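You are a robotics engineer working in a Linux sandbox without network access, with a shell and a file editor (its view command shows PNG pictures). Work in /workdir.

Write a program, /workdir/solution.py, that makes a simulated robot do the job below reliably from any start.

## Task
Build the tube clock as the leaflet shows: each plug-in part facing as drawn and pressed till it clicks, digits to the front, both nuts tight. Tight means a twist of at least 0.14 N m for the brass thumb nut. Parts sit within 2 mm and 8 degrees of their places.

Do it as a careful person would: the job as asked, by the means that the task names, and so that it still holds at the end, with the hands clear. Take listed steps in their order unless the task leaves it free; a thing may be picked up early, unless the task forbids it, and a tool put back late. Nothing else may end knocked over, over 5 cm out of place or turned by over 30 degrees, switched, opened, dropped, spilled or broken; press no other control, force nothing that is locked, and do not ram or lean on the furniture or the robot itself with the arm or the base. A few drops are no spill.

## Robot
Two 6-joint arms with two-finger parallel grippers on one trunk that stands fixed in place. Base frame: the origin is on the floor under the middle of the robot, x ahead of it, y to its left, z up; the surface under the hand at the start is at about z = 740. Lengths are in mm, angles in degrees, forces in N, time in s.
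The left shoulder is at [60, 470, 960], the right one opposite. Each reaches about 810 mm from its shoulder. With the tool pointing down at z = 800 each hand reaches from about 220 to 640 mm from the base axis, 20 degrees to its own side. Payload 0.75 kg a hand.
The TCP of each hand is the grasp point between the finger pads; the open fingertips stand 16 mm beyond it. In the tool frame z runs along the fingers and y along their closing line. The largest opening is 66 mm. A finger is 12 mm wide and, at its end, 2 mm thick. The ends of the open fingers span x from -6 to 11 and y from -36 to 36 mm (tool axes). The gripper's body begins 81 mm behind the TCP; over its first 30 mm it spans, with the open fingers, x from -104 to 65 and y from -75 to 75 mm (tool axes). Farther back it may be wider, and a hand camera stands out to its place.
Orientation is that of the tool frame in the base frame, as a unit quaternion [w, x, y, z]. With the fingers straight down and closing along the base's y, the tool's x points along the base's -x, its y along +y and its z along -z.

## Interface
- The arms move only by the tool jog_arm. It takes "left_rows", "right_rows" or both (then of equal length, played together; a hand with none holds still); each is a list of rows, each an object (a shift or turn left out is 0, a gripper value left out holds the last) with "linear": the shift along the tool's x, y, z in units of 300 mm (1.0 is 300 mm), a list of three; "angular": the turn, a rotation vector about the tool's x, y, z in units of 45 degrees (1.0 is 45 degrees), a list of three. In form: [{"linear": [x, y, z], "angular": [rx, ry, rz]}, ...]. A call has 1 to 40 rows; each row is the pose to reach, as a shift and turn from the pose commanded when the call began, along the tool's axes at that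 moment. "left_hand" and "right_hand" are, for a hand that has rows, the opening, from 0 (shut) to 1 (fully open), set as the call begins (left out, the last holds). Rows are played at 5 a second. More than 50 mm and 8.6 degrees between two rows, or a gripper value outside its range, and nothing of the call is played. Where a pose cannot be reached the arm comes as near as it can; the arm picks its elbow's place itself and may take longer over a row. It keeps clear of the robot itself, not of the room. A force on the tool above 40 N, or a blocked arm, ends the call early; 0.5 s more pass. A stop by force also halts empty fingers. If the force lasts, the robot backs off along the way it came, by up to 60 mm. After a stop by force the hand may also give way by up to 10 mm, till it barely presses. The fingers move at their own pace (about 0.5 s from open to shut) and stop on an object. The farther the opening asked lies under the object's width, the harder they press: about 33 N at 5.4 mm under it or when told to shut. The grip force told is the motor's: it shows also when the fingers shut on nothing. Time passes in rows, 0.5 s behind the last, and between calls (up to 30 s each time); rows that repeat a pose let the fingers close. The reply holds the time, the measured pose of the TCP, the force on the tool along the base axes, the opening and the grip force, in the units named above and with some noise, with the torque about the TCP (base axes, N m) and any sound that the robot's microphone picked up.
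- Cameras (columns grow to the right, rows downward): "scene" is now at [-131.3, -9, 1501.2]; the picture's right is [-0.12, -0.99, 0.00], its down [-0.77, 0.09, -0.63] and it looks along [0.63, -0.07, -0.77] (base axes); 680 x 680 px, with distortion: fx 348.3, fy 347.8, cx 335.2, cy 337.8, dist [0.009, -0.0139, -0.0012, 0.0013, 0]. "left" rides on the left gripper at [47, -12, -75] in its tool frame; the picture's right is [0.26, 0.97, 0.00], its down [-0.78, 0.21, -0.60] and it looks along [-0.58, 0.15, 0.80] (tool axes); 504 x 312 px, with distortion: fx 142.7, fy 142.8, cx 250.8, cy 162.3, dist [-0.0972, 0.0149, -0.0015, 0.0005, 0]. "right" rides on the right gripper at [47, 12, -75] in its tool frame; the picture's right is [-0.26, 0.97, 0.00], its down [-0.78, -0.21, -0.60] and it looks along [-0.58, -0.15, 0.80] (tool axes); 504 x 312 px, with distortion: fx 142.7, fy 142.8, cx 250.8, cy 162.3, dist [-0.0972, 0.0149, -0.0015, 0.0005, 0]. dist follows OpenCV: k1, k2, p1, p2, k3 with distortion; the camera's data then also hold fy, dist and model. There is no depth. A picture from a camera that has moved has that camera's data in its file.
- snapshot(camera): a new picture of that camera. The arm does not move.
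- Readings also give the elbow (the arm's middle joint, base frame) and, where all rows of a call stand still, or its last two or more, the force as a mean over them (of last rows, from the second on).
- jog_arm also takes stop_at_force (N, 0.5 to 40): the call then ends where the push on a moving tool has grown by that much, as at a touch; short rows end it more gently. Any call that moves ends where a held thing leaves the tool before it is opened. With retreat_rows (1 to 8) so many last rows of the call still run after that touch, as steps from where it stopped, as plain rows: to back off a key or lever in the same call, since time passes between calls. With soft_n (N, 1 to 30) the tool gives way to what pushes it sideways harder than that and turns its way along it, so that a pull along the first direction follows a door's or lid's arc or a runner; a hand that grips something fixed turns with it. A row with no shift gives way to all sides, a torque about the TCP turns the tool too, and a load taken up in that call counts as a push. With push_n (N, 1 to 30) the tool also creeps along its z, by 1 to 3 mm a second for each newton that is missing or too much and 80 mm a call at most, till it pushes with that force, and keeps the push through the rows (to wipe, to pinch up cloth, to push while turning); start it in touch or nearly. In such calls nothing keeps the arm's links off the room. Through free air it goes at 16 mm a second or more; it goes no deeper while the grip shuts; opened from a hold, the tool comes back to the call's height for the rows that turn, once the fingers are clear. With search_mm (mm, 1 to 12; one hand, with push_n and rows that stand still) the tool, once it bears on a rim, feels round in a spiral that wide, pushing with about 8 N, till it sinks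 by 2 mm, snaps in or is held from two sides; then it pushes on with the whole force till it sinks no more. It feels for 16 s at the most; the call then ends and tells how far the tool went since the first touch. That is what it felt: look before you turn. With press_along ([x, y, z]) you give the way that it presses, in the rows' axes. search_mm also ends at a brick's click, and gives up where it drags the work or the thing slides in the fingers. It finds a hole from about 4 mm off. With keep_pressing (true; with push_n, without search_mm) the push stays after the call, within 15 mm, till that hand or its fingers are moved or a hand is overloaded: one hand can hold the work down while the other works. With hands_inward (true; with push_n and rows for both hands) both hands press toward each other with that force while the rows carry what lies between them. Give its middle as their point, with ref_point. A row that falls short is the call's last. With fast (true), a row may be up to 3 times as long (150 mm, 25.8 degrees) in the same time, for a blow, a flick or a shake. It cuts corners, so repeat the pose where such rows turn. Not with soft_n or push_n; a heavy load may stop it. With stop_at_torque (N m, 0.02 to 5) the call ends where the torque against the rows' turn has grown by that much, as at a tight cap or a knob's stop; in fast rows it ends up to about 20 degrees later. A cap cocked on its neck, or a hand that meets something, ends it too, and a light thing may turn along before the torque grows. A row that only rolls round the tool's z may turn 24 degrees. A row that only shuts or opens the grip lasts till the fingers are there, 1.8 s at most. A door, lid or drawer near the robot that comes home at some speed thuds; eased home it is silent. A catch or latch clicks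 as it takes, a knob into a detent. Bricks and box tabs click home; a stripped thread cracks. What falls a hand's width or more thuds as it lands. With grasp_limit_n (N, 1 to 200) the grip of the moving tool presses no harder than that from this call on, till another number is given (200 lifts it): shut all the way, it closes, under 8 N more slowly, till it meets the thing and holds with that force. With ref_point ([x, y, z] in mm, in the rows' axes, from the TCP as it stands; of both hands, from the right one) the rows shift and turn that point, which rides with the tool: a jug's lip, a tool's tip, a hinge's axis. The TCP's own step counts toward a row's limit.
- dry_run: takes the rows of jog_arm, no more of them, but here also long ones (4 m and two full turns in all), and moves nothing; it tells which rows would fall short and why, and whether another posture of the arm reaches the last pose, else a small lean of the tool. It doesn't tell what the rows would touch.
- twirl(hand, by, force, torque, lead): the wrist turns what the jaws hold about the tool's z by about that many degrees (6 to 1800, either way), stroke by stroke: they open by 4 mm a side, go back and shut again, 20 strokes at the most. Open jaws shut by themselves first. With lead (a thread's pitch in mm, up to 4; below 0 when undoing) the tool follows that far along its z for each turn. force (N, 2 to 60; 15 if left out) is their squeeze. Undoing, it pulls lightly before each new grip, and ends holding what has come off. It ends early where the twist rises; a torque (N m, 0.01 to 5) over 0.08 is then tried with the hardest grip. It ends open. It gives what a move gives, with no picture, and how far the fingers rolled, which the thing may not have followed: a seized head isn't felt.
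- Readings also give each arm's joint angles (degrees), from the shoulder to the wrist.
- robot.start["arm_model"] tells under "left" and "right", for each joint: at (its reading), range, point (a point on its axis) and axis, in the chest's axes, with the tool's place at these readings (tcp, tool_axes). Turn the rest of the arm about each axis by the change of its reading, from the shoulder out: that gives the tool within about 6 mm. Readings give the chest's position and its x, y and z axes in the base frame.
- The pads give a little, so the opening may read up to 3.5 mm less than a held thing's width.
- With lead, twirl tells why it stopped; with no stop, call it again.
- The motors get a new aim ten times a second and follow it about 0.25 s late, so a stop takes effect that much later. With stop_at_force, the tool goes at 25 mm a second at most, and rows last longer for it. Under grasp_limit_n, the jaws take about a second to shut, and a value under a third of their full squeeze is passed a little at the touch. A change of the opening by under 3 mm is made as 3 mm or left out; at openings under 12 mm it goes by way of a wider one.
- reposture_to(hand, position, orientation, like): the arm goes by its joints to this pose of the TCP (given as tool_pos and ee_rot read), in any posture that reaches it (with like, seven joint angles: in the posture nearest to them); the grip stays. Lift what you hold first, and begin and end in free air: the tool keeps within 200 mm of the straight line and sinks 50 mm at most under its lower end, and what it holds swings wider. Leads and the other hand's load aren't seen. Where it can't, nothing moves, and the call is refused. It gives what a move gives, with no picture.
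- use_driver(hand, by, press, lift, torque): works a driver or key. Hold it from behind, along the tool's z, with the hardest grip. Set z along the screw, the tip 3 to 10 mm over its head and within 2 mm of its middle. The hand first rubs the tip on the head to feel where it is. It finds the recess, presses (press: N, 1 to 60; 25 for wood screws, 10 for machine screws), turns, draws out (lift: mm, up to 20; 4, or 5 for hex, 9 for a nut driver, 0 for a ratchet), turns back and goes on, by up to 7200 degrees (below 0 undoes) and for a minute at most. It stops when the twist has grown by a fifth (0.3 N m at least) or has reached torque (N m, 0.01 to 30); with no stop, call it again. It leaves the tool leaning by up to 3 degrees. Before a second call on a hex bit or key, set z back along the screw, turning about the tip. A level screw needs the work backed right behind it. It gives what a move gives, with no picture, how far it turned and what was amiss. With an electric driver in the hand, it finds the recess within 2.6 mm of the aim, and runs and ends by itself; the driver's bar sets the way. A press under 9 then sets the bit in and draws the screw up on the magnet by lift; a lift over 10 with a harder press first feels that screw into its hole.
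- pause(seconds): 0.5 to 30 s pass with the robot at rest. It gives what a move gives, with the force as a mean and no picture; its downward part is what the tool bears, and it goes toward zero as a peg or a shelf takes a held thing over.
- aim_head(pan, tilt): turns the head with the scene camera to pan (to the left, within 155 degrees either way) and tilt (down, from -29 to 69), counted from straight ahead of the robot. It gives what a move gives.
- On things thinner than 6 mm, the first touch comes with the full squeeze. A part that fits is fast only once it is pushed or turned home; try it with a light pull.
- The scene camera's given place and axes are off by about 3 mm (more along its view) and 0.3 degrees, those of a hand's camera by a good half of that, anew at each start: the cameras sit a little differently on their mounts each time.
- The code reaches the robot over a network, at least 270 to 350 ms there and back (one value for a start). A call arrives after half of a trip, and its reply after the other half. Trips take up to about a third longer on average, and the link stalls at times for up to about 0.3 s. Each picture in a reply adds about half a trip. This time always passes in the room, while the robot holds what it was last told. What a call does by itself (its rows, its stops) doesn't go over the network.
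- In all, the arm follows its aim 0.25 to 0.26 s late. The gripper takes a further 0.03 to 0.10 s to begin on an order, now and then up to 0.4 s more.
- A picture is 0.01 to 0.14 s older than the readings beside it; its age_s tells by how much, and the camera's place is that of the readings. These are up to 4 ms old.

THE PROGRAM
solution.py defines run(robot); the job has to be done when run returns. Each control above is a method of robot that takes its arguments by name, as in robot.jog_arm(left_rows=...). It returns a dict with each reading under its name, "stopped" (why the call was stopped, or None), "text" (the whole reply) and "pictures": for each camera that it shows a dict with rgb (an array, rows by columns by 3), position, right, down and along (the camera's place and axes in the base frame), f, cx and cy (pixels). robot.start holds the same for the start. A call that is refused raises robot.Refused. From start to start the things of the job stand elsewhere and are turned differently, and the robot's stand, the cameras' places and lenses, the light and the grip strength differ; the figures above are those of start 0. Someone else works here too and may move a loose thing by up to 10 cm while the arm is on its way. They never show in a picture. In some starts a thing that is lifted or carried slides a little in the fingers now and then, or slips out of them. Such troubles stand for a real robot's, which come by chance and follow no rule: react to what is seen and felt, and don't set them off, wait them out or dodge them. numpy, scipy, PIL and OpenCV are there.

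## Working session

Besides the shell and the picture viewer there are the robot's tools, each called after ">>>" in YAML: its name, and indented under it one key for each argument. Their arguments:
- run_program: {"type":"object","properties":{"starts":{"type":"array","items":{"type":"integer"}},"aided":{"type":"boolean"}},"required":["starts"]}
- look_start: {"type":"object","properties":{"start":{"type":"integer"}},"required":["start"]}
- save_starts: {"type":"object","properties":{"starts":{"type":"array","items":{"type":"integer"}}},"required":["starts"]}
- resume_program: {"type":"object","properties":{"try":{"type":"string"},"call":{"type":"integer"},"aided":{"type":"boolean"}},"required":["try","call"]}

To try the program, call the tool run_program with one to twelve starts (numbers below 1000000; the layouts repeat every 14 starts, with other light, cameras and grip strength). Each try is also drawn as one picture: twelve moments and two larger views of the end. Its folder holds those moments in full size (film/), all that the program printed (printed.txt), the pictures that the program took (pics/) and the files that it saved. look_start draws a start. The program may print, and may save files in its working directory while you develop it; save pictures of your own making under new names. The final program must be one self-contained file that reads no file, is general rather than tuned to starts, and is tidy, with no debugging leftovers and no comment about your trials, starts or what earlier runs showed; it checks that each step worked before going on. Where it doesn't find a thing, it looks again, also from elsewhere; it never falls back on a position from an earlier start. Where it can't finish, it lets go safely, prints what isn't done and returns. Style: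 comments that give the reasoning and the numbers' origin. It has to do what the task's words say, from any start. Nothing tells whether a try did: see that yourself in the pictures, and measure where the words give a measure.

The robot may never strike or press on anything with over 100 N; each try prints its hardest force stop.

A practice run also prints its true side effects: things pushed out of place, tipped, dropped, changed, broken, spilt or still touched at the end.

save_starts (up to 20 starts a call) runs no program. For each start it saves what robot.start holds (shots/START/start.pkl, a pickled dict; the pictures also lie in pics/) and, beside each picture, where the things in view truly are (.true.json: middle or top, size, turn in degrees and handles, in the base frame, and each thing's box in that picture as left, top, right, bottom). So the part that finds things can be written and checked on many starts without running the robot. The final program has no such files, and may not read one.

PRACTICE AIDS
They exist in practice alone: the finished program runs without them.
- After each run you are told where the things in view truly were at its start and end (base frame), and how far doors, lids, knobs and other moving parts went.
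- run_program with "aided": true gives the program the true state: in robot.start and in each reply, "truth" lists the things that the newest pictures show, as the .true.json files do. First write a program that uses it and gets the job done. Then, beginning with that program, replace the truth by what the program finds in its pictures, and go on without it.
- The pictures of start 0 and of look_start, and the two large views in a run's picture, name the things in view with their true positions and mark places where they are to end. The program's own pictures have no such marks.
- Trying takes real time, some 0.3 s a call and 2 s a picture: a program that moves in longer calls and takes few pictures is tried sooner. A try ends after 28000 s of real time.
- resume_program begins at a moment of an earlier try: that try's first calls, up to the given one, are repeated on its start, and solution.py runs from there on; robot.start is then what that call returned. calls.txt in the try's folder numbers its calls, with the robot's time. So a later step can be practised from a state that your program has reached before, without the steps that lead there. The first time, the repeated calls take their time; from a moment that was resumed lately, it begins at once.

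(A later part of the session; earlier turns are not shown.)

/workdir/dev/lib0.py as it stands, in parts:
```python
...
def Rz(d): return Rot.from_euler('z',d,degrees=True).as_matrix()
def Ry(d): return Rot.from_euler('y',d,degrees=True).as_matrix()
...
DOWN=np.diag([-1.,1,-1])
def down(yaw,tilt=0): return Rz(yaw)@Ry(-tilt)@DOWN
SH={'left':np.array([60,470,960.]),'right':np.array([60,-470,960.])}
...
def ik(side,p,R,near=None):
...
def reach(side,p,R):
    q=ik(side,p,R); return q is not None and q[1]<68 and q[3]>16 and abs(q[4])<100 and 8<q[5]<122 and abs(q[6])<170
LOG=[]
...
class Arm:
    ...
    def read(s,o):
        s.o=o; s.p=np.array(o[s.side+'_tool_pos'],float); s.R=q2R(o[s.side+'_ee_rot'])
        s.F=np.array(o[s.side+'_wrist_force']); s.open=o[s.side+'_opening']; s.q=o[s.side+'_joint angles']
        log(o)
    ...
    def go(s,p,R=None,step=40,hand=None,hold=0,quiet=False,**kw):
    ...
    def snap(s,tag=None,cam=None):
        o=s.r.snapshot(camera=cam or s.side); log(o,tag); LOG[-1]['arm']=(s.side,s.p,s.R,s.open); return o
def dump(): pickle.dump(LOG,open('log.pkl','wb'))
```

View /workdir/v/a.png

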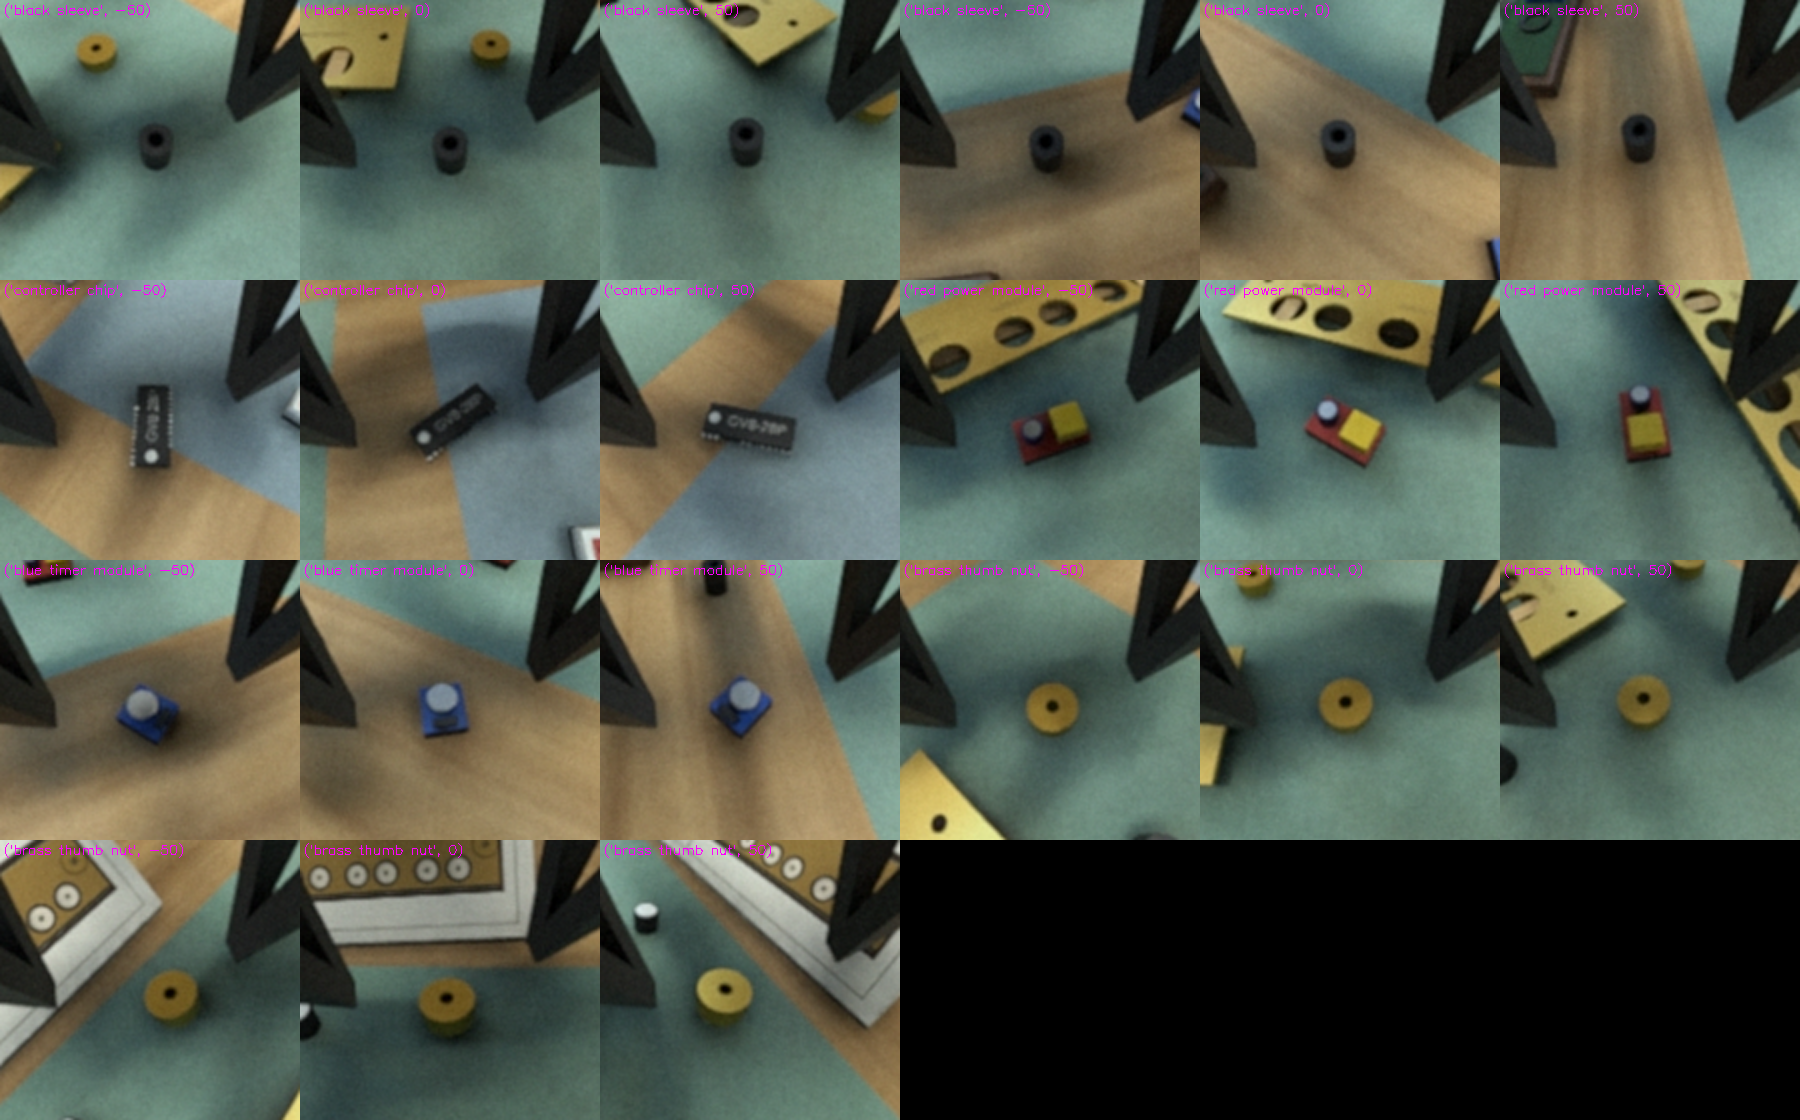

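View /workdir/v/b.png

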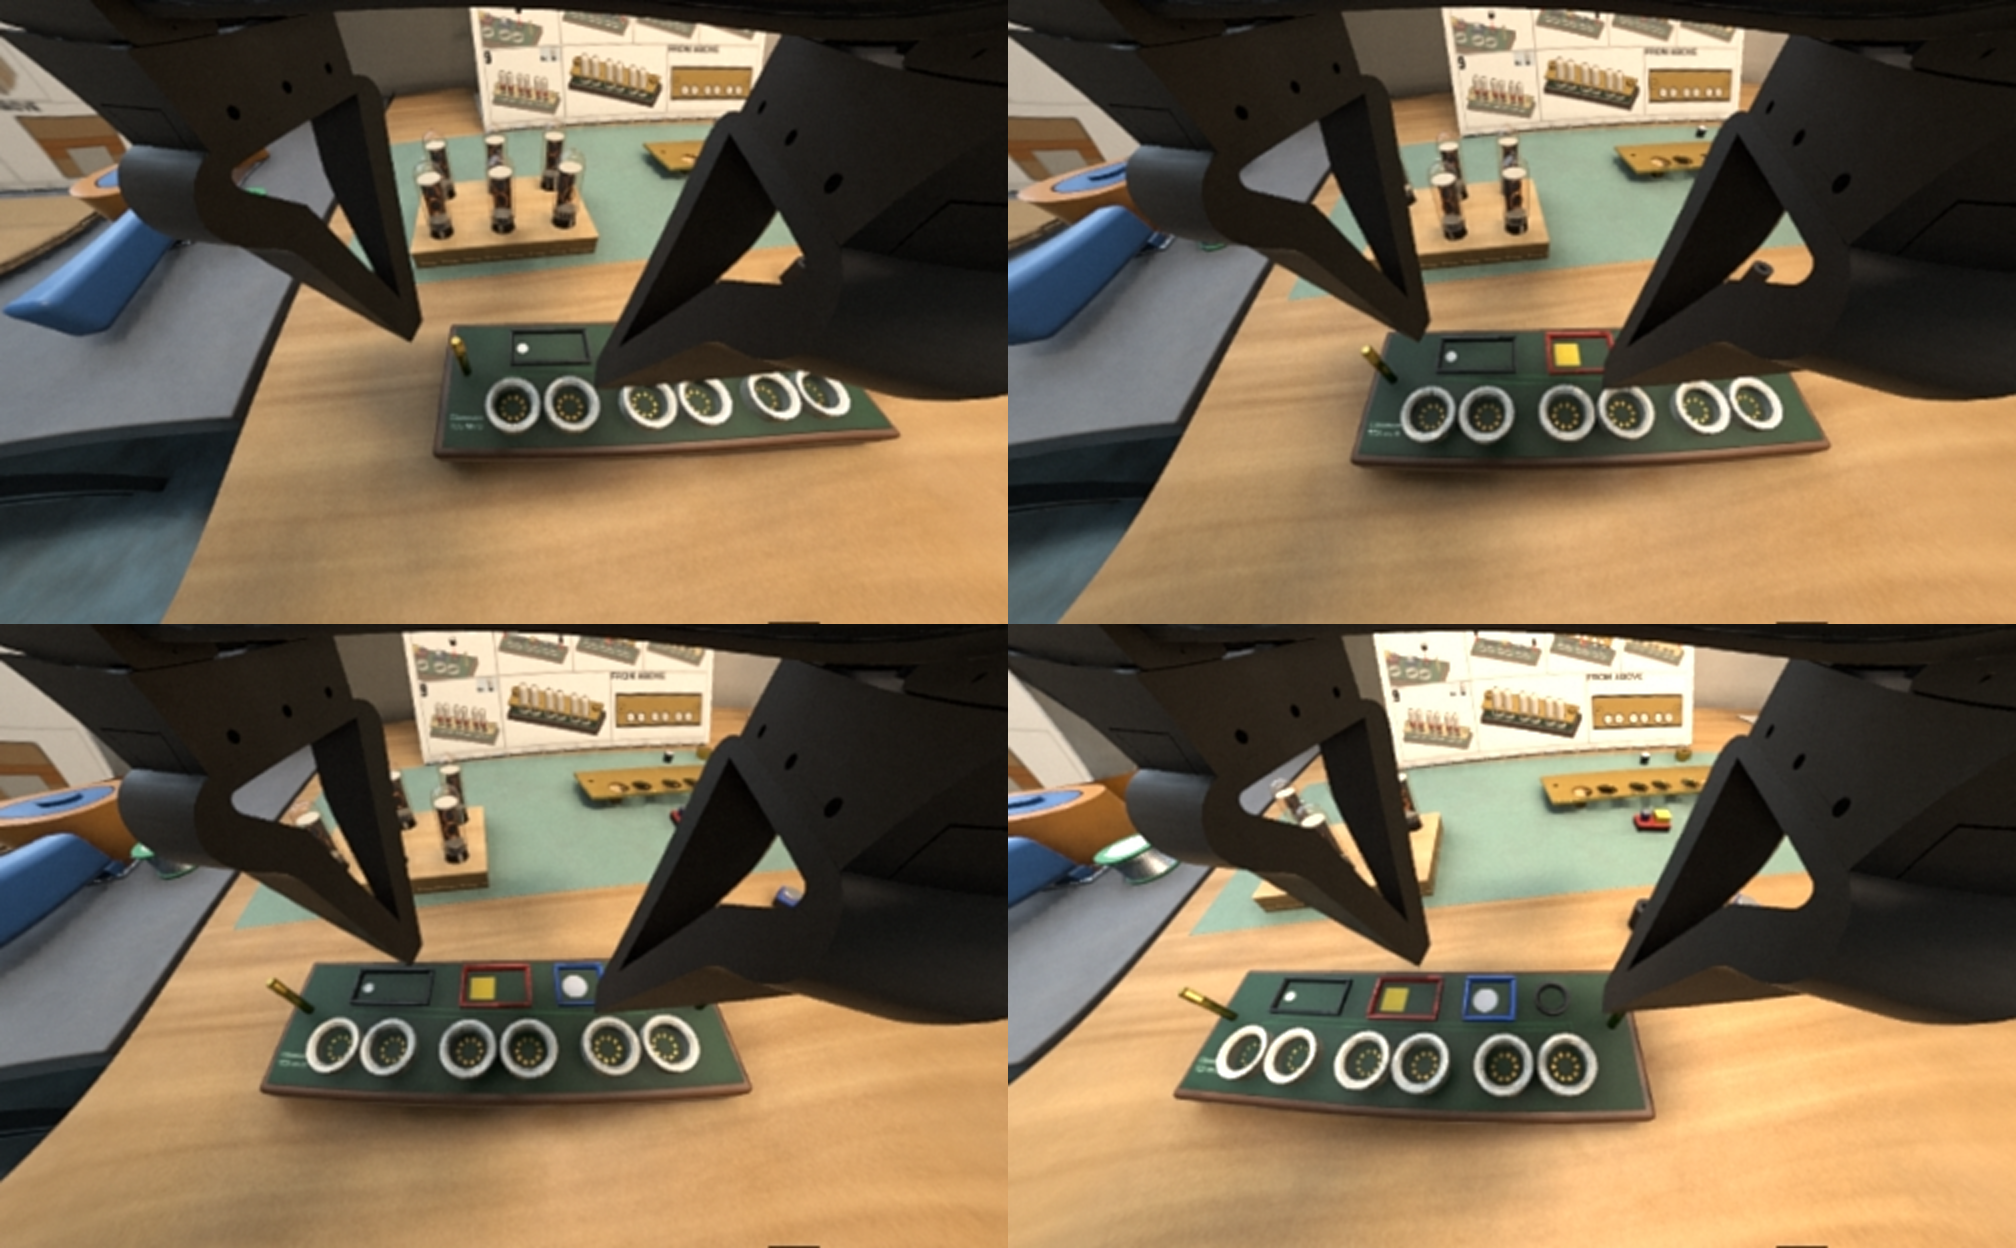

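View /workdir/v/c.png

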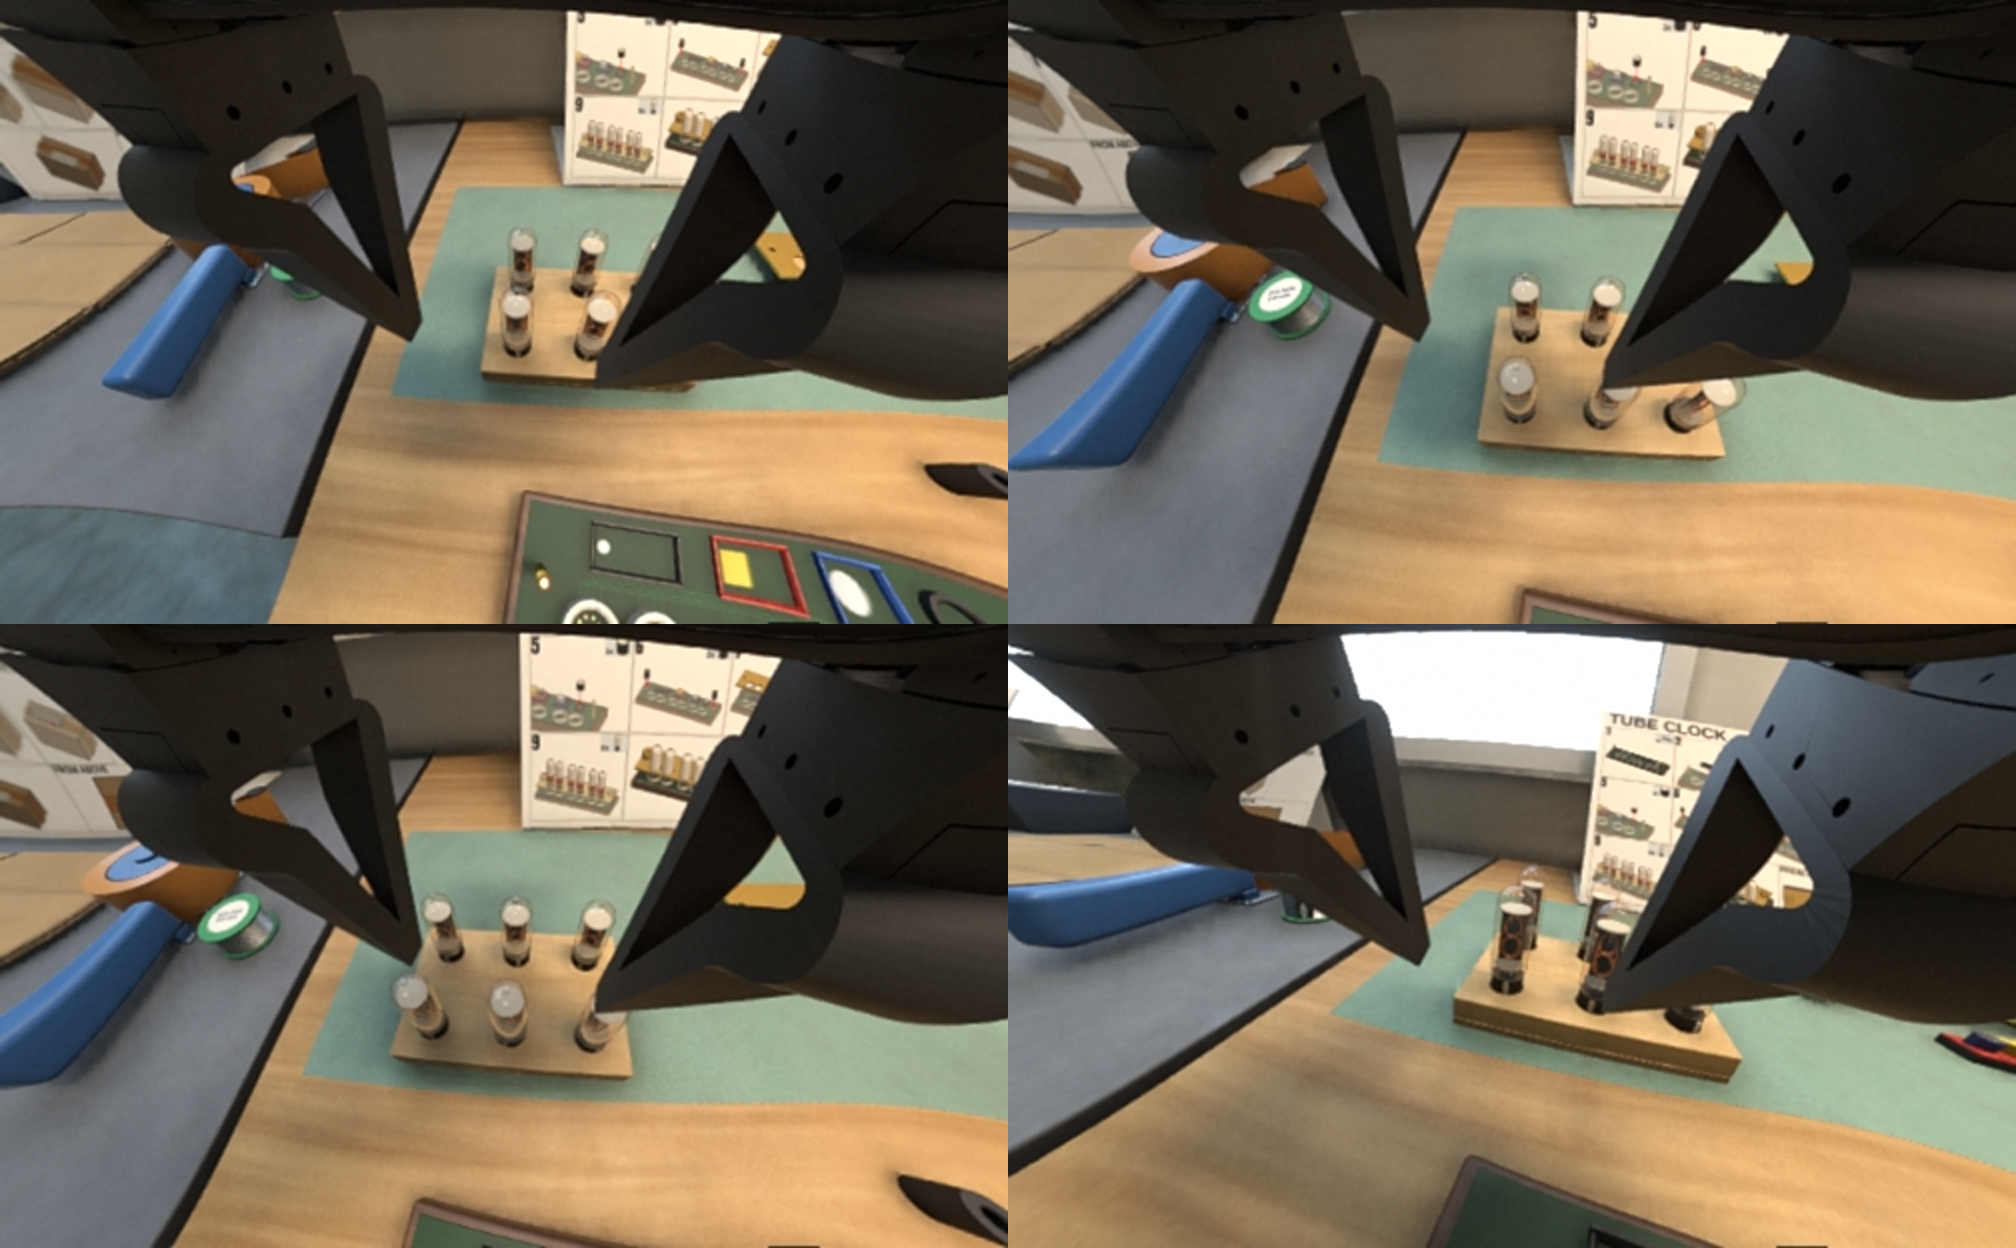

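```bash
cd /workdir; cat > dev/e1.py <<'EOF'
def az(side,p): return np.degrees(np.arctan2(p[1]-SH[side][1],p[0]-SH[side][0]))
def run(robot):
    R=Arm(robot,'right'); L=Arm(robot,'left')
    t0=time.time()
    L.go([300,300,1000],down(0))
    p0=np.array([330,-30,830.])
    R.go(p0+[0,0,80],down(40)); R.go(p0)
    def show(tag):
        qc=ik('right',R.cp,R.cR); qm=ik('right',R.p,R.R)
        print(tag,'cmd',R.cp-p0,'got',R.p-p0,'dq',np.delete(qm-qc,2),'F',R.F,R.o['t'])
    show('arr')
    for i in range(6):
        R.read(robot.pause(seconds=0.5)); show('pause')
    R.read(robot.pause(seconds=5)); show('pause5')
    for ax in range(3):
        for s in [1]*6+[-1]*9+[1]*3:
            d=np.zeros(3); d[ax]=s*(1 if ax<2 else 1.5)
            R.go(R.cp+d,quiet=True,hold=2); show('step')
    for i in range(4):
        R.go(R.cp,quiet=True,hold=2); show('still')
    R.go(p0+[0,0,30],quiet=True); show('up')
    for i in range(4):
        R.read(robot.pause(seconds=0.5)); show('pause')
    for i in range(4):
        R.go(R.cp,quiet=True,hold=2); show('still')
    print('real',time.time()-t0)
    dump()
EOF
cat dev/lib0.py dev/e1.py > solution.py
```

```text
(no output)
```

>>> run_program:
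  starts: [3]

```text
start 3: the program ran to its end; ended at 114 s after 77 calls; force stops 0; side effects: none; picture: runs/005_start3/film.png
truly, at the start (base frame, mm): clock base middle [342.0, 34.0, 764.0], turned -97.0 degrees; gold cover plate middle [581.0, -183.0, 753.0], turned -87.0 degrees; black sleeve middle [531.0, -321.0, 749.0], turned -61.0 degrees; black sleeve middle [402.0, -107.0, 749.0], turned -158.0 degrees; controller chip middle [601.0, -464.0, 744.0], turned -64.0 degrees; red power module middle [513.0, -164.0, 748.0], turned 82.0 degrees; blue timer module middle [401.0, -186.0, 746.0], turned -144.0 degrees; brass thumb nut middle [591.0, -337.0, 746.0], turned -116.0 degrees; brass thumb nut middle [668.0, -280.0, 746.0], turned -100.0 degrees; digit tube middle [472.0, 145.0, 778.0], turned -83.0 degrees; digit tube middle [471.0, 99.0, 778.0], turned -105.0 degrees; digit tube middle [470.0, 53.0, 778.0], turned -66.0 degrees; digit tube middle [524.0, 144.0, 778.0], turned -96.0 degrees; digit tube middle [523.0, 98.0, 778.0], turned -79.0 degrees; digit tube middle [522.0, 52.0, 778.0], turned -119.0 degrees; tube rack middle [497.0, 99.0, 748.0], turned -91.0 degrees
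truly, at the end (base frame, mm): clock base middle [342.0, 34.0, 764.0], turned -97.0 degrees; gold cover plate middle [581.0, -183.0, 753.0], turned -87.0 degrees; black sleeve middle [531.0, -321.0, 749.0], turned -61.0 degrees; black sleeve middle [402.0, -107.0, 749.0], turned -158.0 degrees; red power module middle [513.0, -164.0, 748.0], turned 82.0 degrees; blue timer module middle [401.0, -186.0, 746.0], turned -144.0 degrees; brass thumb nut middle [591.0, -337.0, 746.0], turned -116.0 degrees; brass thumb nut middle [668.0, -280.0, 746.0], turned -100.0 degrees; digit tube middle [472.0, 145.0, 778.0], turned -83.0 degrees; digit tube middle [471.0, 99.0, 778.0], turned -105.0 degrees; digit tube middle [470.0, 53.0, 778.0], turned -66.0 degrees; digit tube middle [524.0, 144.0, 778.0], turned -96.0 degrees; digit tube middle [523.0, 98.0, 778.0], turned -79.0 degrees; digit tube middle [522.0, 52.0, 778.0], turned -119.0 degrees; tube rack middle [497.0, 99.0, 748.0], turned -91.0 degrees; cover rest middle [581.0, -183.0, 746.0], turned -89.0 degrees
.  -3.3 -2. ] dq [-0.02  0.77 -0.09 -0.74  0.3   0.28] F [ 1.1  1.7 -1.1] 83.4
step cmd [0. 0. 3.] got [ 1.5 -2.6 -2. ] dq [-0.01  0.64 -0.16 -0.8   0.25  0.32] F [ 1.6  2.8 -0.6] 84.8
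step cmd [0.  0.  1.5] got [ 1.9 -1.7 -2. ] dq [-0.01  0.49 -0.18 -0.76  0.11  0.31] F [2.  1.9 0.7] 86.2
step cmd [0. 0. 0.] got [ 2.  -1.7 -2. ] dq [-0.02  0.37 -0.28 -0.76  0.32  0.3 ] F [-0.8 -0.8  0.4] 87.6
step cmd [ 0.   0.  -1.5] got [ 2.3 -0.8 -2.4] dq [ 0.02  0.18 -0.14 -0.8  -0.03  0.35] F [1.6 1.9 0. ] 89.1
step cmd [ 0.  0. -3.] got [ 2.3 -0.9 -2.6] dq [-0.01  0.11 -0.29 -0.72  0.27  0.29] F [-0.5 -0.3  1.2] 90.5
step cmd [ 0.   0.  -4.5] got [ 2.8 -0.9 -3.3] dq [-0.07 -0.02 -0.22 -0.7   0.16  0.23] F [0.8 0.4 1.1] 91.9
step cmd [ 0.  0. -3.] got [ 2.7 -1.  -3.5] dq [-0.06  0.1  -0.09 -0.7  -0.09  0.23] F [ 0.   1.2 -0.1] 93.3
step cmd [ 0.   0.  -1.5] got [ 2.6 -1.2 -3.7] dq [-0.03  0.25 -0.01 -0.8  -0.24  0.31] F [ 0.2  0.9 -0.3] 94.8
step cmd [0. 0. 0.] got [ 1.9 -1.6 -3.7] dq [-0.01  0.41 -0.   -0.74 -0.16  0.3 ] F [ 0.  -1.6 -0.6] 96.2
still cmd [0. 0. 0.] got [ 1.9 -1.6 -3.6] dq [-0.01  0.4  -0.01 -0.74 -0.15  0.3 ] F [-1.3 -0.5  0.2] 97.6
still cmd [0. 0. 0.] got [ 1.9 -1.5 -3.5] dq [-0.    0.41 -0.04 -0.74 -0.12  0.31] F [-1.2 -1.5 -0.3] 99.0
still cmd [0. 0. 0.] got [ 1.9 -1.5 -3.5] dq [-0.    0.41 -0.04 -0.74 -0.12  0.31] F [-0.6 -1.4  0.5] 100.5
still cmd [0. 0. 0.] got [ 1.9 -1.4 -3.4] dq [ 0.    0.42 -0.08 -0.74 -0.09  0.31] F [-0.3 -1.2 -0.7] 101.9
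up cmd [ 0.  0. 30.] got [-0.5 -5.5 14.6] dq [ 0.05  1.24  0.87 -0.88 -0.58  0.48] F [ 0.   1.2 -1.7] 102.9
pause cmd [ 0.  0. 30.] got [-0.5 -5.4 15.7] dq [ 0.05  1.17  0.78 -0.88 -0.41  0.48] F [ 1.2  1.3 -2.5] 104.2
pause cmd [ 0.  0. 30.] got [-0.4 -5.1 16.2] dq [ 0.03  1.15  0.72 -0.78 -0.4   0.42] F [ 0.9  0.  -2.7] 105.5
pause cmd [ 0.  0. 30.] got [ 0.  -4.7 16.9] dq [ 0.01  1.2   0.47 -0.78 -0.21  0.4 ] F [ 0.8  1.2 -1.4] 106.8
pause cmd [ 0.  0. 30.] got [ 0.1 -4.5 17.4] dq [ 0.01  1.09  0.57 -0.76 -0.36  0.39] F [-0.1  1.  -2.6] 108.1
still cmd [ 0.  0. 30.] got [ 0.1 -4.4 17.8] dq [ 0.01  1.08  0.51 -0.76 -0.29  0.4 ] F [ 0.6  0.3 -2. ] 109.6
still cmd [ 0.  0. 30.] got [ 0.1 -4.2 18.3] dq [ 0.05  1.01  0.53 -0.84 -0.33  0.46] F [ 0.6  1.6 -1.6] 111.0
still cmd [ 0.  0. 30.] got [ 0.3 -3.9 18.7] dq [ 0.05  1.06  0.37 -0.84 -0.21  0.35] F [-0.3  1.1 -1.9] 112.4
still cmd [ 0.  0. 30.] got [ 0.4 -3.8 19.1] dq [ 0.01  1.    0.39 -0.74 -0.25  0.28] F [ 0.7  1.6 -2. ] 113.8
real 41.88102197647095
```

```bash
cd /workdir; cat runs/005*/printed.txt
```

```text
left go [ 300  300 1000] err [ 0.6 -1.8 -1.8] [ 0.   0.2 -0.1] F [ 2.4 -2.5  0.5] open 66.0 t 2.0 None []
right go [330. -30. 910.] err [-1.  -2.1  0.3] [-0.4 -0.5 -0. ] F [-2.3 -4.8 -1.4] open 66.0 t 4.4 None []
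right go [330. -30. 830.] err [1.7 0.7 4.7] [ 0.1 -0.7 -0. ] F [0.4 1.3 0.6] open 66.0 t 5.6 None []
arr cmd [0. 0. 0.] got [1.7 0.7 4.7] dq [ 0.08 -0.42 -0.19 -0.56  0.14  0.31] F [0.4 1.3 0.6] 5.6
pause cmd [0. 0. 0.] got [1.7 0.8 4.3] dq [ 0.09 -0.37 -0.2  -0.56  0.1   0.32] F [0.2 0.2 1. ] 7.0
pause cmd [0. 0. 0.] got [1.7 0.6 3.9] dq [ 0.14 -0.38 -0.09 -0.74 -0.01  0.44] F [-0.4 -0.2  1.3] 8.3
pause cmd [0. 0. 0.] got [1.8 0.3 3.6] dq [ 0.12 -0.29 -0.21 -0.76  0.17  0.43] F [0.2 1.3 1.7] 9.6
pause cmd [0. 0. 0.] got [1.8 0.2 3.3] dq [ 0.11 -0.28 -0.16 -0.76  0.12  0.42] F [-0.1 -0.1  1.7] 10.9
pause cmd [0. 0. 0.] got [ 1.8 -0.2  3. ] dq [ 0.09 -0.32 -0.02 -0.76  0.02  0.4 ] F [0.1 0.1 1.3] 12.2
pause cmd [0. 0. 0.] got [ 1.8 -0.3  2.8] dq [ 0.05 -0.26 -0.09 -0.68  0.12  0.34] F [-0.2 -0.3  0.3] 13.5
pause5 cmd [0. 0. 0.] got [ 1.5 -0.6  1.8] dq [ 0.1  -0.21  0.02 -0.78  0.03  0.42] F [-0.5 -1.   0.9] 19.3
step cmd [1. 0. 0.] got [ 1.6 -0.6  1.6] dq [ 0.16 -0.22  0.09 -0.7   0.06  0.45] F [-1.3 -1.9  1.8] 20.8
step cmd [2. 0. 0.] got [ 2.7 -0.8  1.1] dq [ 0.14 -0.2   0.16 -0.7  -0.02  0.53] F [-2.6 -5.1 -0.3] 22.2
step cmd [3. 0. 0.] got [ 3.5 -1.   1.1] dq [ 0.14 -0.26  0.26 -0.7  -0.07  0.54] F [-2.4 -4.   0.5] 23.6
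step cmd [4. 0. 0.] got [ 4.4 -0.3  0.8] dq [ 0.19 -0.13  0.08 -0.7  -0.02  0.59] F [-3.1 -4.8  0.3] 25.0
step cmd [5. 0. 0.] got [ 5.5 -0.4  0.7] dq [ 0.18 -0.13  0.09 -0.7  -0.04  0.57] F [-2.8 -4.2  0.4] 26.4
step cmd [6. 0. 0.] got [ 6.9 -0.6  0.9] dq [ 0.13 -0.13  0.07 -0.7  -0.01  0.52] F [-3.  -4.6  0. ] 27.9
step cmd [5. 0. 0.] got [ 7.  -0.4  0.9] dq [ 0.04  0.01 -0.21 -0.7   0.12  0.43] F [-1.6 -3.1  0.2] 29.3
step cmd [4. 0. 0.] got [ 7.  -0.5  0.8] dq [-0.06  0.11 -0.37 -0.7   0.18  0.33] F [-0.7 -0.4  0.4] 30.7
step cmd [3. 0. 0.] got [ 6.9 -0.6  0.6] dq [-0.15  0.2  -0.51 -0.7   0.22  0.24] F [1.  1.8 0.5] 32.1
step cmd [2. 0. 0.] got [ 6.  -0.4 -0.1] dq [-0.18  0.37 -0.67 -0.62  0.31  0.08] F [1.5 2.4 0.3] 33.6
step cmd [1. 0. 0.] got [ 4.2 -0.9 -1.4] dq [-0.1   0.36 -0.38 -0.72  0.11  0.2 ] F [1.6 2.4 1.2] 35.0
step cmd [0. 0. 0.] got [ 2.8 -1.4 -3. ] dq [-0.11  0.54 -0.39 -0.66  0.19  0.17] F [1.2 3.3 0.4] 36.4
step cmd [-1.  0.  0.] got [ 2.5 -1.4 -3.1] dq [-0.18  0.62 -0.52 -0.66  0.23  0.1 ] F [1.5 2.2 0.4] 37.9
step cmd [-2.  0.  0.] got [ 0.8 -1.4 -3.7] dq [-0.08  0.65 -0.44 -0.76  0.21  0.24] F [ 2.1  3.7 -0.1] 39.3
step cmd [-3.  0.  0.] got [-0.1 -2.  -5. ] dq [-0.11  0.78 -0.42 -0.78  0.21  0.32] F [2.8 4.  0.4] 40.7
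step cmd [-2.  0.  0.] got [-0.1 -2.1 -5. ] dq [-0.02  0.66 -0.2  -0.78  0.11  0.41] F [ 0.4 -0.1 -0.2] 42.1
step cmd [-1.  0.  0.] got [-0.1 -2.  -4.9] dq [ 0.08  0.57 -0.04 -0.78  0.05  0.51] F [ 0.9  2.  -0.1] 43.5
step cmd [0. 0. 0.] got [-0.1 -2.  -4.7] dq [ 0.17  0.45  0.14 -0.78 -0.01  0.61] F [ 0.7  0.  -0.9] 45.0
step cmd [0. 1. 0.] got [ 0.3 -1.3 -3.9] dq [ 0.11  0.26  0.33 -0.76 -0.17  0.53] F [-2.4 -4.3 -0.4] 46.4
step cmd [0. 2. 0.] got [ 0.7 -1.  -3.2] dq [ 0.03  0.12  0.44 -0.76 -0.15  0.45] F [-2.1 -3.6 -0.2] 47.8
step cmd [0. 3. 0.] got [ 1.6  0.6 -0.9] dq [-0.01 -0.16  0.5  -0.8  -0.33  0.43] F [-2.3 -4.2 -0.5] 49.2
step cmd [0. 4. 0.] got [2.3 1.9 0.7] dq [-0.09 -0.23  0.28 -0.7  -0.13  0.3 ] F [-2.8 -5.   0.3] 50.6
step cmd [0. 5. 0.] got [1.9 2.4 0.7] dq [-0.08 -0.35  0.52 -0.7  -0.24  0.2 ] F [-2.2 -4.7  0.3] 52.1
step cmd [0. 6. 0.] got [2.3 3.5 0.3] dq [-0.11 -0.26  0.43 -0.7  -0.24  0.17] F [-3.7 -5.2  0.1] 53.5
step cmd [0. 5. 0.] got [2.4 3.6 0.3] dq [-0.06 -0.06  0.06 -0.7  -0.07  0.22] F [-2.5 -2.6 -0.2] 54.9
step cmd [0. 4. 0.] got [2.3 3.6 0.2] dq [ 0.01  0.11 -0.24 -0.7   0.06  0.29] F [ 0.9 -0.1  0.5] 56.3
step cmd [0. 3. 0.] got [ 1.8  2.6 -0.9] dq [ 0.06  0.26 -0.29 -0.72  0.13  0.35] F [ 1.3  2.5 -0.9] 57.8
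step cmd [0. 2. 0.] got [ 1.4  1.6 -2.2] dq [ 0.11  0.44 -0.36 -0.74  0.18  0.41] F [2.2 3.3 0.6] 59.2
step cmd [0. 1. 0.] got [ 1.4  1.4 -2.4] dq [ 0.19  0.64 -0.69 -0.83  0.38  0.53] F [1.8 3.  0.9] 60.6
step cmd [0. 0. 0.] got [ 0.5 -0.4 -4.9] dq [ 0.21  0.79 -0.47 -0.78  0.25  0.53] F [ 2.4  2.8 -0.4] 62.0
step cmd [ 0. -1.  0.] got [ 0.  -2.2 -7. ] dq [ 0.22  0.9  -0.23 -0.8   0.06  0.55] F [2.6 3.7 0.4] 63.5
step cmd [ 0. -2.  0.] got [ 0.5 -3.7 -7.9] dq [ 0.11  1.01 -0.24 -0.73  0.05  0.42] F [ 2.5  3.8 -1.7] 64.9
step cmd [ 0. -3.  0.] got [ 0.1 -4.5 -8.6] dq [ 0.17  1.17 -0.4  -0.75  0.21  0.49] F [ 2.5  5.4 -1.6] 66.3
step cmd [ 0. -2.  0.] got [ 0.1 -4.5 -8.4] dq [ 0.11  0.99 -0.1  -0.75  0.09  0.43] F [ 1.  2. -2.] 67.7
step cmd [ 0. -1.  0.] got [ 0.2 -4.4 -8.1] dq [ 0.04  0.72  0.35 -0.73 -0.25  0.35] F [0.8 0.8 0.1] 69.1
step cmd [0. 0. 0.] got [ 0.5 -4.2 -7.4] dq [-0.03  0.55  0.52 -0.73 -0.24  0.28] F [-0.9 -1.1 -1.2] 70.6
step cmd [0.  0.  1.5] got [ 0.5 -4.2 -6.9] dq [-0.03  0.74  0.36 -0.74 -0.12  0.29] F [-0.9 -1.4 -0.8] 72.0
step cmd [0. 0. 3.] got [ 0.6 -4.6 -6.8] dq [-0.05  0.91  0.34 -0.76 -0.11  0.27] F [-0.4 -0.4 -1.1] 73.4
step cmd [0.  0.  4.5] got [ 0.7 -4.1 -4.9] dq [-0.03  0.97  0.15 -0.76  0.02  0.28] F [-0.5 -1.5 -2. ] 74.8
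step cmd [0. 0. 6.] got [ 0.5 -4.4 -4.4] dq [-0.03  0.98  0.34 -0.76 -0.18  0.28] F [-0.5  0.4 -2. ] 76.2
step cmd [0.  0.  7.5] got [ 0.2 -4.5 -3.9] dq [-0.    1.12  0.28 -0.78 -0.1   0.32] F [ 0.3  0.7 -1.8] 77.7
step cmd [0. 0. 9.] got [ 0.4 -4.3 -3. ] dq [-0.01  1.22  0.22 -0.78 -0.14  0.42] F [ 0.5 -1.2 -1.6] 79.1
step cmd [0.  0.  7.5] got [ 0.6 -4.1 -2.6] dq [ 0.01  1.06  0.13 -0.85  0.03  0.47] F [ 0.5  1.2 -1.5] 80.5
step cmd [0. 0. 6.] got [ 0.7 -3.7 -2.2] dq [-0.01  0.93 -0.02 -0.76  0.24  0.41] F [ 0.4  1.  -0.4] 81.9
step cmd [0.  0.  4.5] got [ 1.  -3.3 -2. ] dq [-0.02  0.77 -0.09 -0.74  0.3   0.28] F [ 1.1  1.7 -1.1] 83.4
step cmd [0. 0. 3.] got [ 1.5 -2.6 -2. ] dq [-0.01  0.64 -0.16 -0.8   0.25  0.32] F [ 1.6  2.8 -0.6] 84.8
step cmd [0.  0.  1.5] got [ 1.9 -1.7 -2. ] dq [-0.01  0.49 -0.18 -0.76  0.11  0.31] F [2.  1.9 0.7] 86.2
step cmd [0. 0. 0.] got [ 2.  -1.7 -2. ] dq [-0.02  0.37 -0.28 -0.76  0.32  0.3 ] F [-0.8 -0.8  0.4] 87.6
step cmd [ 0.   0.  -1.5] got [ 2.3 -0.8 -2.4] dq [ 0.02  0.18 -0.14 -0.8  -0.03  0.35] F [1.6 1.9 0. ] 89.1
step cmd [ 0.  0. -3.] got [ 2.3 -0.9 -2.6] dq [-0.01  0.11 -0.29 -0.72  0.27  0.29] F [-0.5 -0.3  1.2] 90.5
step cmd [ 0.   0.  -4.5] got [ 2.8 -0.9 -3.3] dq [-0.07 -0.02 -0.22 -0.7   0.16  0.23] F [0.8 0.4 1.1] 91.9
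step cmd [ 0.  0. -3.] got [ 2.7 -1.  -3.5] dq [-0.06  0.1  -0.09 -0.7  -0.09  0.23] F [ 0.   1.2 -0.1] 93.3
step cmd [ 0.   0.  -1.5] got [ 2.6 -1.2 -3.7] dq [-0.03  0.25 -0.01 -0.8  -0.24  0.31] F [ 0.2  0.9 -0.3] 94.8
step cmd [0. 0. 0.] got [ 1.9 -1.6 -3.7] dq [-0.01  0.41 -0.   -0.74 -0.16  0.3 ] F [ 0.  -1.6 -0.6] 96.2
still cmd [0. 0. 0.] got [ 1.9 -1.6 -3.6] dq [-0.01  0.4  -0.01 -0.74 -0.15  0.3 ] F [-1.3 -0.5  0.2] 97.6
still cmd [0. 0. 0.] got [ 1.9 -1.5 -3.5] dq [-0.    0.41 -0.04 -0.74 -0.12  0.31] F [-1.2 -1.5 -0.3] 99.0
still cmd [0. 0. 0.] got [ 1.9 -1.5 -3.5] dq [-0.    0.41 -0.04 -0.74 -0.12  0.31] F [-0.6 -1.4  0.5] 100.5
still cmd [0. 0. 0.] got [ 1.9 -1.4 -3.4] dq [ 0.    0.42 -0.08 -0.74 -0.09  0.31] F [-0.3 -1.2 -0.7] 101.9
up cmd [ 0.  0. 30.] got [-0.5 -5.5 14.6] dq [ 0.05  1.24  0.87 -0.88 -0.58  0.48] F [ 0.   1.2 -1.7] 102.9
pause cmd [ 0.  0. 30.] got [-0.5 -5.4 15.7] dq [ 0.05  1.17  0.78 -0.88 -0.41  0.48] F [ 1.2  1.3 -2.5] 104.2
pause cmd [ 0.  0. 30.] got [-0.4 -5.1 16.2] dq [ 0.03  1.15  0.72 -0.78 -0.4   0.42] F [ 0.9  0.  -2.7] 105.5
pause cmd [ 0.  0. 30.] got [ 0.  -4.7 16.9] dq [ 0.01  1.2   0.47 -0.78 -0.21  0.4 ] F [ 0.8  1.2 -1.4] 106.8
pause cmd [ 0.  0. 30.] got [ 0.1 -4.5 17.4] dq [ 0.01  1.09  0.57 -0.76 -0.36  0.39] F [-0.1  1.  -2.6] 108.1
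still cmd [ 0.  0. 30.] got [ 0.1 -4.4 17.8] dq [ 0.01  1.08  0.51 -0.76 -0.29  0.4 ] F [ 0.6  0.3 -2. ] 109.6
still cmd [ 0.  0. 30.] got [ 0.1 -4.2 18.3] dq [ 0.05  1.01  0.53 -0.84 -0.33  0.46] F [ 0.6  1.6 -1.6] 111.0
still cmd [ 0.  0. 30.] got [ 0.3 -3.9 18.7] dq [ 0.05  1.06  0.37 -0.84 -0.21  0.35] F [-0.3  1.1 -1.9] 112.4
still cmd [ 0.  0. 30.] got [ 0.4 -3.8 19.1] dq [ 0.01  1.    0.39 -0.74 -0.25  0.28] F [ 0.7  1.6 -2. ] 113.8
real 41.88102197647095
```

```bash
cd /workdir; cat > dev/e1.py <<'EOF'
def az(side,p): return np.degrees(np.arctan2(p[1]-SH[side][1],p[0]-SH[side][0]))
def run(robot):
    R=Arm(robot,'right'); L=Arm(robot,'left')
    b=[t for t in robot.start['truth'] if t['name']=='clock base'][0]; c=np.array(b['centre'])
    rng=np.random.default_rng(1)
    park={'left':[250,400,950],'right':[250,-400,950]}
    for A,B in ((L,R),(R,L)):
        B.go(park[B.side],down(0),quiet=True)
        n=0
        while n<30:
            close=n<14
            p=c+[rng.uniform(-60,130),rng.uniform(-130,130),0]; p[2]=rng.uniform(815,830) if close else rng.uniform(840,960)
            if not close: p[:2]+=[rng.uniform(-50,150),rng.uniform(-120,120)]
            if p[0]>420 and p[1]>0: p[2]=max(p[2],860)
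            Rr=Rz(az(A.side,p))@Ry(-rng.choice([0,0,0,15,30]))@Rz(rng.uniform(-130,130))@DOWN
            if not reach(A.side,p,Rr): continue
            cam=p+Rr@[47,0,-75]; P=np.array([c+Rz(b['yaw'])@[x,0,-10] for x in (-80,0,80)])
            d=(P-cam)@Rr; al=d@[-.58,0,.8]; dn=d@[-.8,0,-.58]/al; rt=d[:,1]/al
            if al.min()<20 or dn.max()>0.0 or dn.min()<-.95 or abs(rt).max()>1.3 or abs(ik(A.side,p,Rr)[6])>150: continue
            A.go([A.cp[0],A.cp[1],max(A.cp[2],870)],quiet=True)
            while abs(ik(A.side,A.cp,A.cR)[6]-ik(A.side,p,Rr)[6])>120:
                A.go(A.cp,A.cR@Rz((1 if A.side=='right' else -1)*np.sign(ik(A.side,p,Rr)[6]-ik(A.side,A.cp,A.cR)[6])*90),quiet=True)
            A.go([p[0],p[1],max(p[2],870)],Rr,quiet=True)
            A.go(p,Rr,hold=3,quiet=True); o=A.o; A.snap('cal'); LOG[-1]['read']={k:v for k,v in o.items() if k!='pictures'}; n+=1
        A.go([A.cp[0],A.cp[1],950],quiet=True); A.go(A.cp,down(az(A.side,A.cp)),quiet=True)
    L.snap('scene','scene')
    dump()
EOF
cat dev/lib0.py dev/e1.py > solution.py
```

```text
(no output)
```

>>> run_program:
  starts: [3,7]
  aided: true

```text
start 3: the program ran to its end; ended at 420 s after 267 calls; force stops 0; side effects: none; picture: runs/006_start3/film.png
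truly, at the start (base frame, mm): clock base middle [342.0, 34.0, 764.0], turned -97.0 degrees; gold cover plate middle [581.0, -183.0, 753.0], turned -87.0 degrees; black sleeve middle [531.0, -321.0, 749.0], turned -61.0 degrees; black sleeve middle [402.0, -107.0, 749.0], turned -158.0 degrees; controller chip middle [601.0, -464.0, 744.0], turned -64.0 degrees; red power module middle [513.0, -164.0, 748.0], turned 82.0 degrees; blue timer module middle [401.0, -186.0, 746.0], turned -144.0 degrees; brass thumb nut middle [591.0, -337.0, 746.0], turned -116.0 degrees; brass thumb nut middle [668.0, -280.0, 746.0], turned -100.0 degrees; digit tube middle [472.0, 145.0, 778.0], turned -83.0 degrees; digit tube middle [471.0, 99.0, 778.0], turned -105.0 degrees; digit tube middle [470.0, 53.0, 778.0], turned -66.0 degrees; digit tube middle [524.0, 144.0, 778.0], turned -96.0 degrees; digit tube middle [523.0, 98.0, 778.0], turned -79.0 degrees; digit tube middle [522.0, 52.0, 778.0], turned -119.0 degrees; tube rack middle [497.0, 99.0, 748.0], turned -91.0 degrees
truly, at the end (base frame, mm): clock base middle [342.0, 34.0, 764.0], turned -97.0 degrees; gold cover plate middle [581.0, -183.0, 753.0], turned -87.0 degrees; black sleeve middle [531.0, -321.0, 749.0], turned -61.0 degrees; black sleeve middle [402.0, -107.0, 749.0], turned -158.0 degrees; red power module middle [513.0, -164.0, 748.0], turned 82.0 degrees; blue timer module middle [401.0, -186.0, 746.0], turned -144.0 degrees; round buzzer middle [660.0, -221.0, 746.0], turned 159.0 degrees; brass thumb nut middle [668.0, -280.0, 746.0], turned -100.0 degrees; digit tube middle [472.0, 145.0, 778.0], turned -83.0 degrees; digit tube middle [471.0, 99.0, 778.0], turned -105.0 degrees; digit tube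 middle [470.0, 53.0, 778.0], turned -66.0 degrees; digit tube middle [524.0, 144.0, 778.0], turned -96.0 degrees; digit tube middle [523.0, 98.0, 778.0], turned -79.0 degrees; tube rack middle [497.0, 99.0, 748.0], turned -91.0 degrees; green solder spool middle [542.0, 340.0, 754.0], turned -75.0 degrees; brown shipping carton right bottom flap middle [457.0, 640.0, 744.0], turned to -0.0 degrees (shut 90.0, open 0.0)
truly, parts that move: brown shipping carton right bottom flap turns from 90 (shut) to 0 (open) degrees: -0 at the start, -0 to -0 on the way, -0 at the end; brown shipping carton back bottom flap turns from 90 (shut) to 0 (open) degrees: 0 at the start, 0 to 0 on the way, 0 at the end

start 7: the program crashed; ended at 36 s after 20 calls; force stops 0; side effects: none; picture: runs/006_start7/film.png
truly, at the start (base frame, mm): clock base middle [349.0, -84.0, 764.0], turned 102.0 degrees; gold cover plate middle [659.0, 88.0, 753.0], turned -99.0 degrees; black sleeve middle [519.0, -86.0, 749.0], turned -143.0 degrees; black sleeve middle [679.0, -136.0, 749.0], turned 83.0 degrees; controller chip middle [676.0, -337.0, 744.0], turned 146.0 degrees; red power module middle [494.0, -353.0, 748.0], turned 171.0 degrees; blue timer module middle [519.0, -42.0, 746.0], turned -141.0 degrees; brass thumb nut middle [629.0, -144.0, 746.0], turned -69.0 degrees; digit tube middle [494.0, 302.0, 778.0], turned -73.0 degrees; digit tube middle [502.0, 256.0, 778.0], turned -95.0 degrees; digit tube middle [509.0, 211.0, 778.0], turned -56.0 degrees; digit tube middle [545.0, 310.0, 778.0], turned -86.0 degrees; digit tube middle [553.0, 265.0, 778.0], turned -69.0 degrees; digit tube middle [560.0, 219.0, 778.0], turned -109.0 degrees; tube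 rack middle [527.0, 260.0, 748.0], turned -81.0 degrees; cover rest middle [659.0, 88.0, 746.0], turned -101.0 degrees
truly, at the end (base frame, mm): clock base middle [349.0, -84.0, 764.0], turned 102.0 degrees; gold cover plate middle [659.0, 88.0, 753.0], turned -99.0 degrees; black sleeve middle [519.0, -86.0, 749.0], turned -143.0 degrees; black sleeve middle [679.0, -136.0, 749.0], turned 83.0 degrees; controller chip middle [676.0, -337.0, 744.0], turned 146.0 degrees; red power module middle [494.0, -353.0, 748.0], turned 171.0 degrees; blue timer module middle [519.0, -42.0, 746.0], turned -141.0 degrees; brass thumb nut middle [629.0, -144.0, 746.0], turned -69.0 degrees; brass thumb nut middle [606.0, -244.0, 746.0], turned 77.0 degrees; digit tube middle [494.0, 302.0, 778.0], turned -73.0 degrees; digit tube middle [502.0, 256.0, 778.0], turned -95.0 degrees; digit tube middle [509.0, 211.0, 778.0], turned -56.0 degrees; digit tube middle [545.0, 310.0, 778.0], turned -86.0 degrees; digit tube middle [553.0, 265.0, 778.0], turned -69.0 degrees; digit tube middle [560.0, 219.0, 778.0], turned -109.0 degrees; cover rest middle [659.0, 88.0, 746.0], turned -101.0 degrees
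Traceback (most recent call last):
  File "solution.py", line 80, in run
    while abs(ik(A.side,A.cp,A.cR)[6]-ik(A.side,p,Rr)[6])>120:
              ~~~~~~~~~~~~~~~~~~~~^^^
TypeError: 'NoneType' object is not subscriptable
```

```bash
cd /workdir; ls runs
```

```text
002_start3
003_start0
004_start3
005_start3
006_start3
006_start7
```

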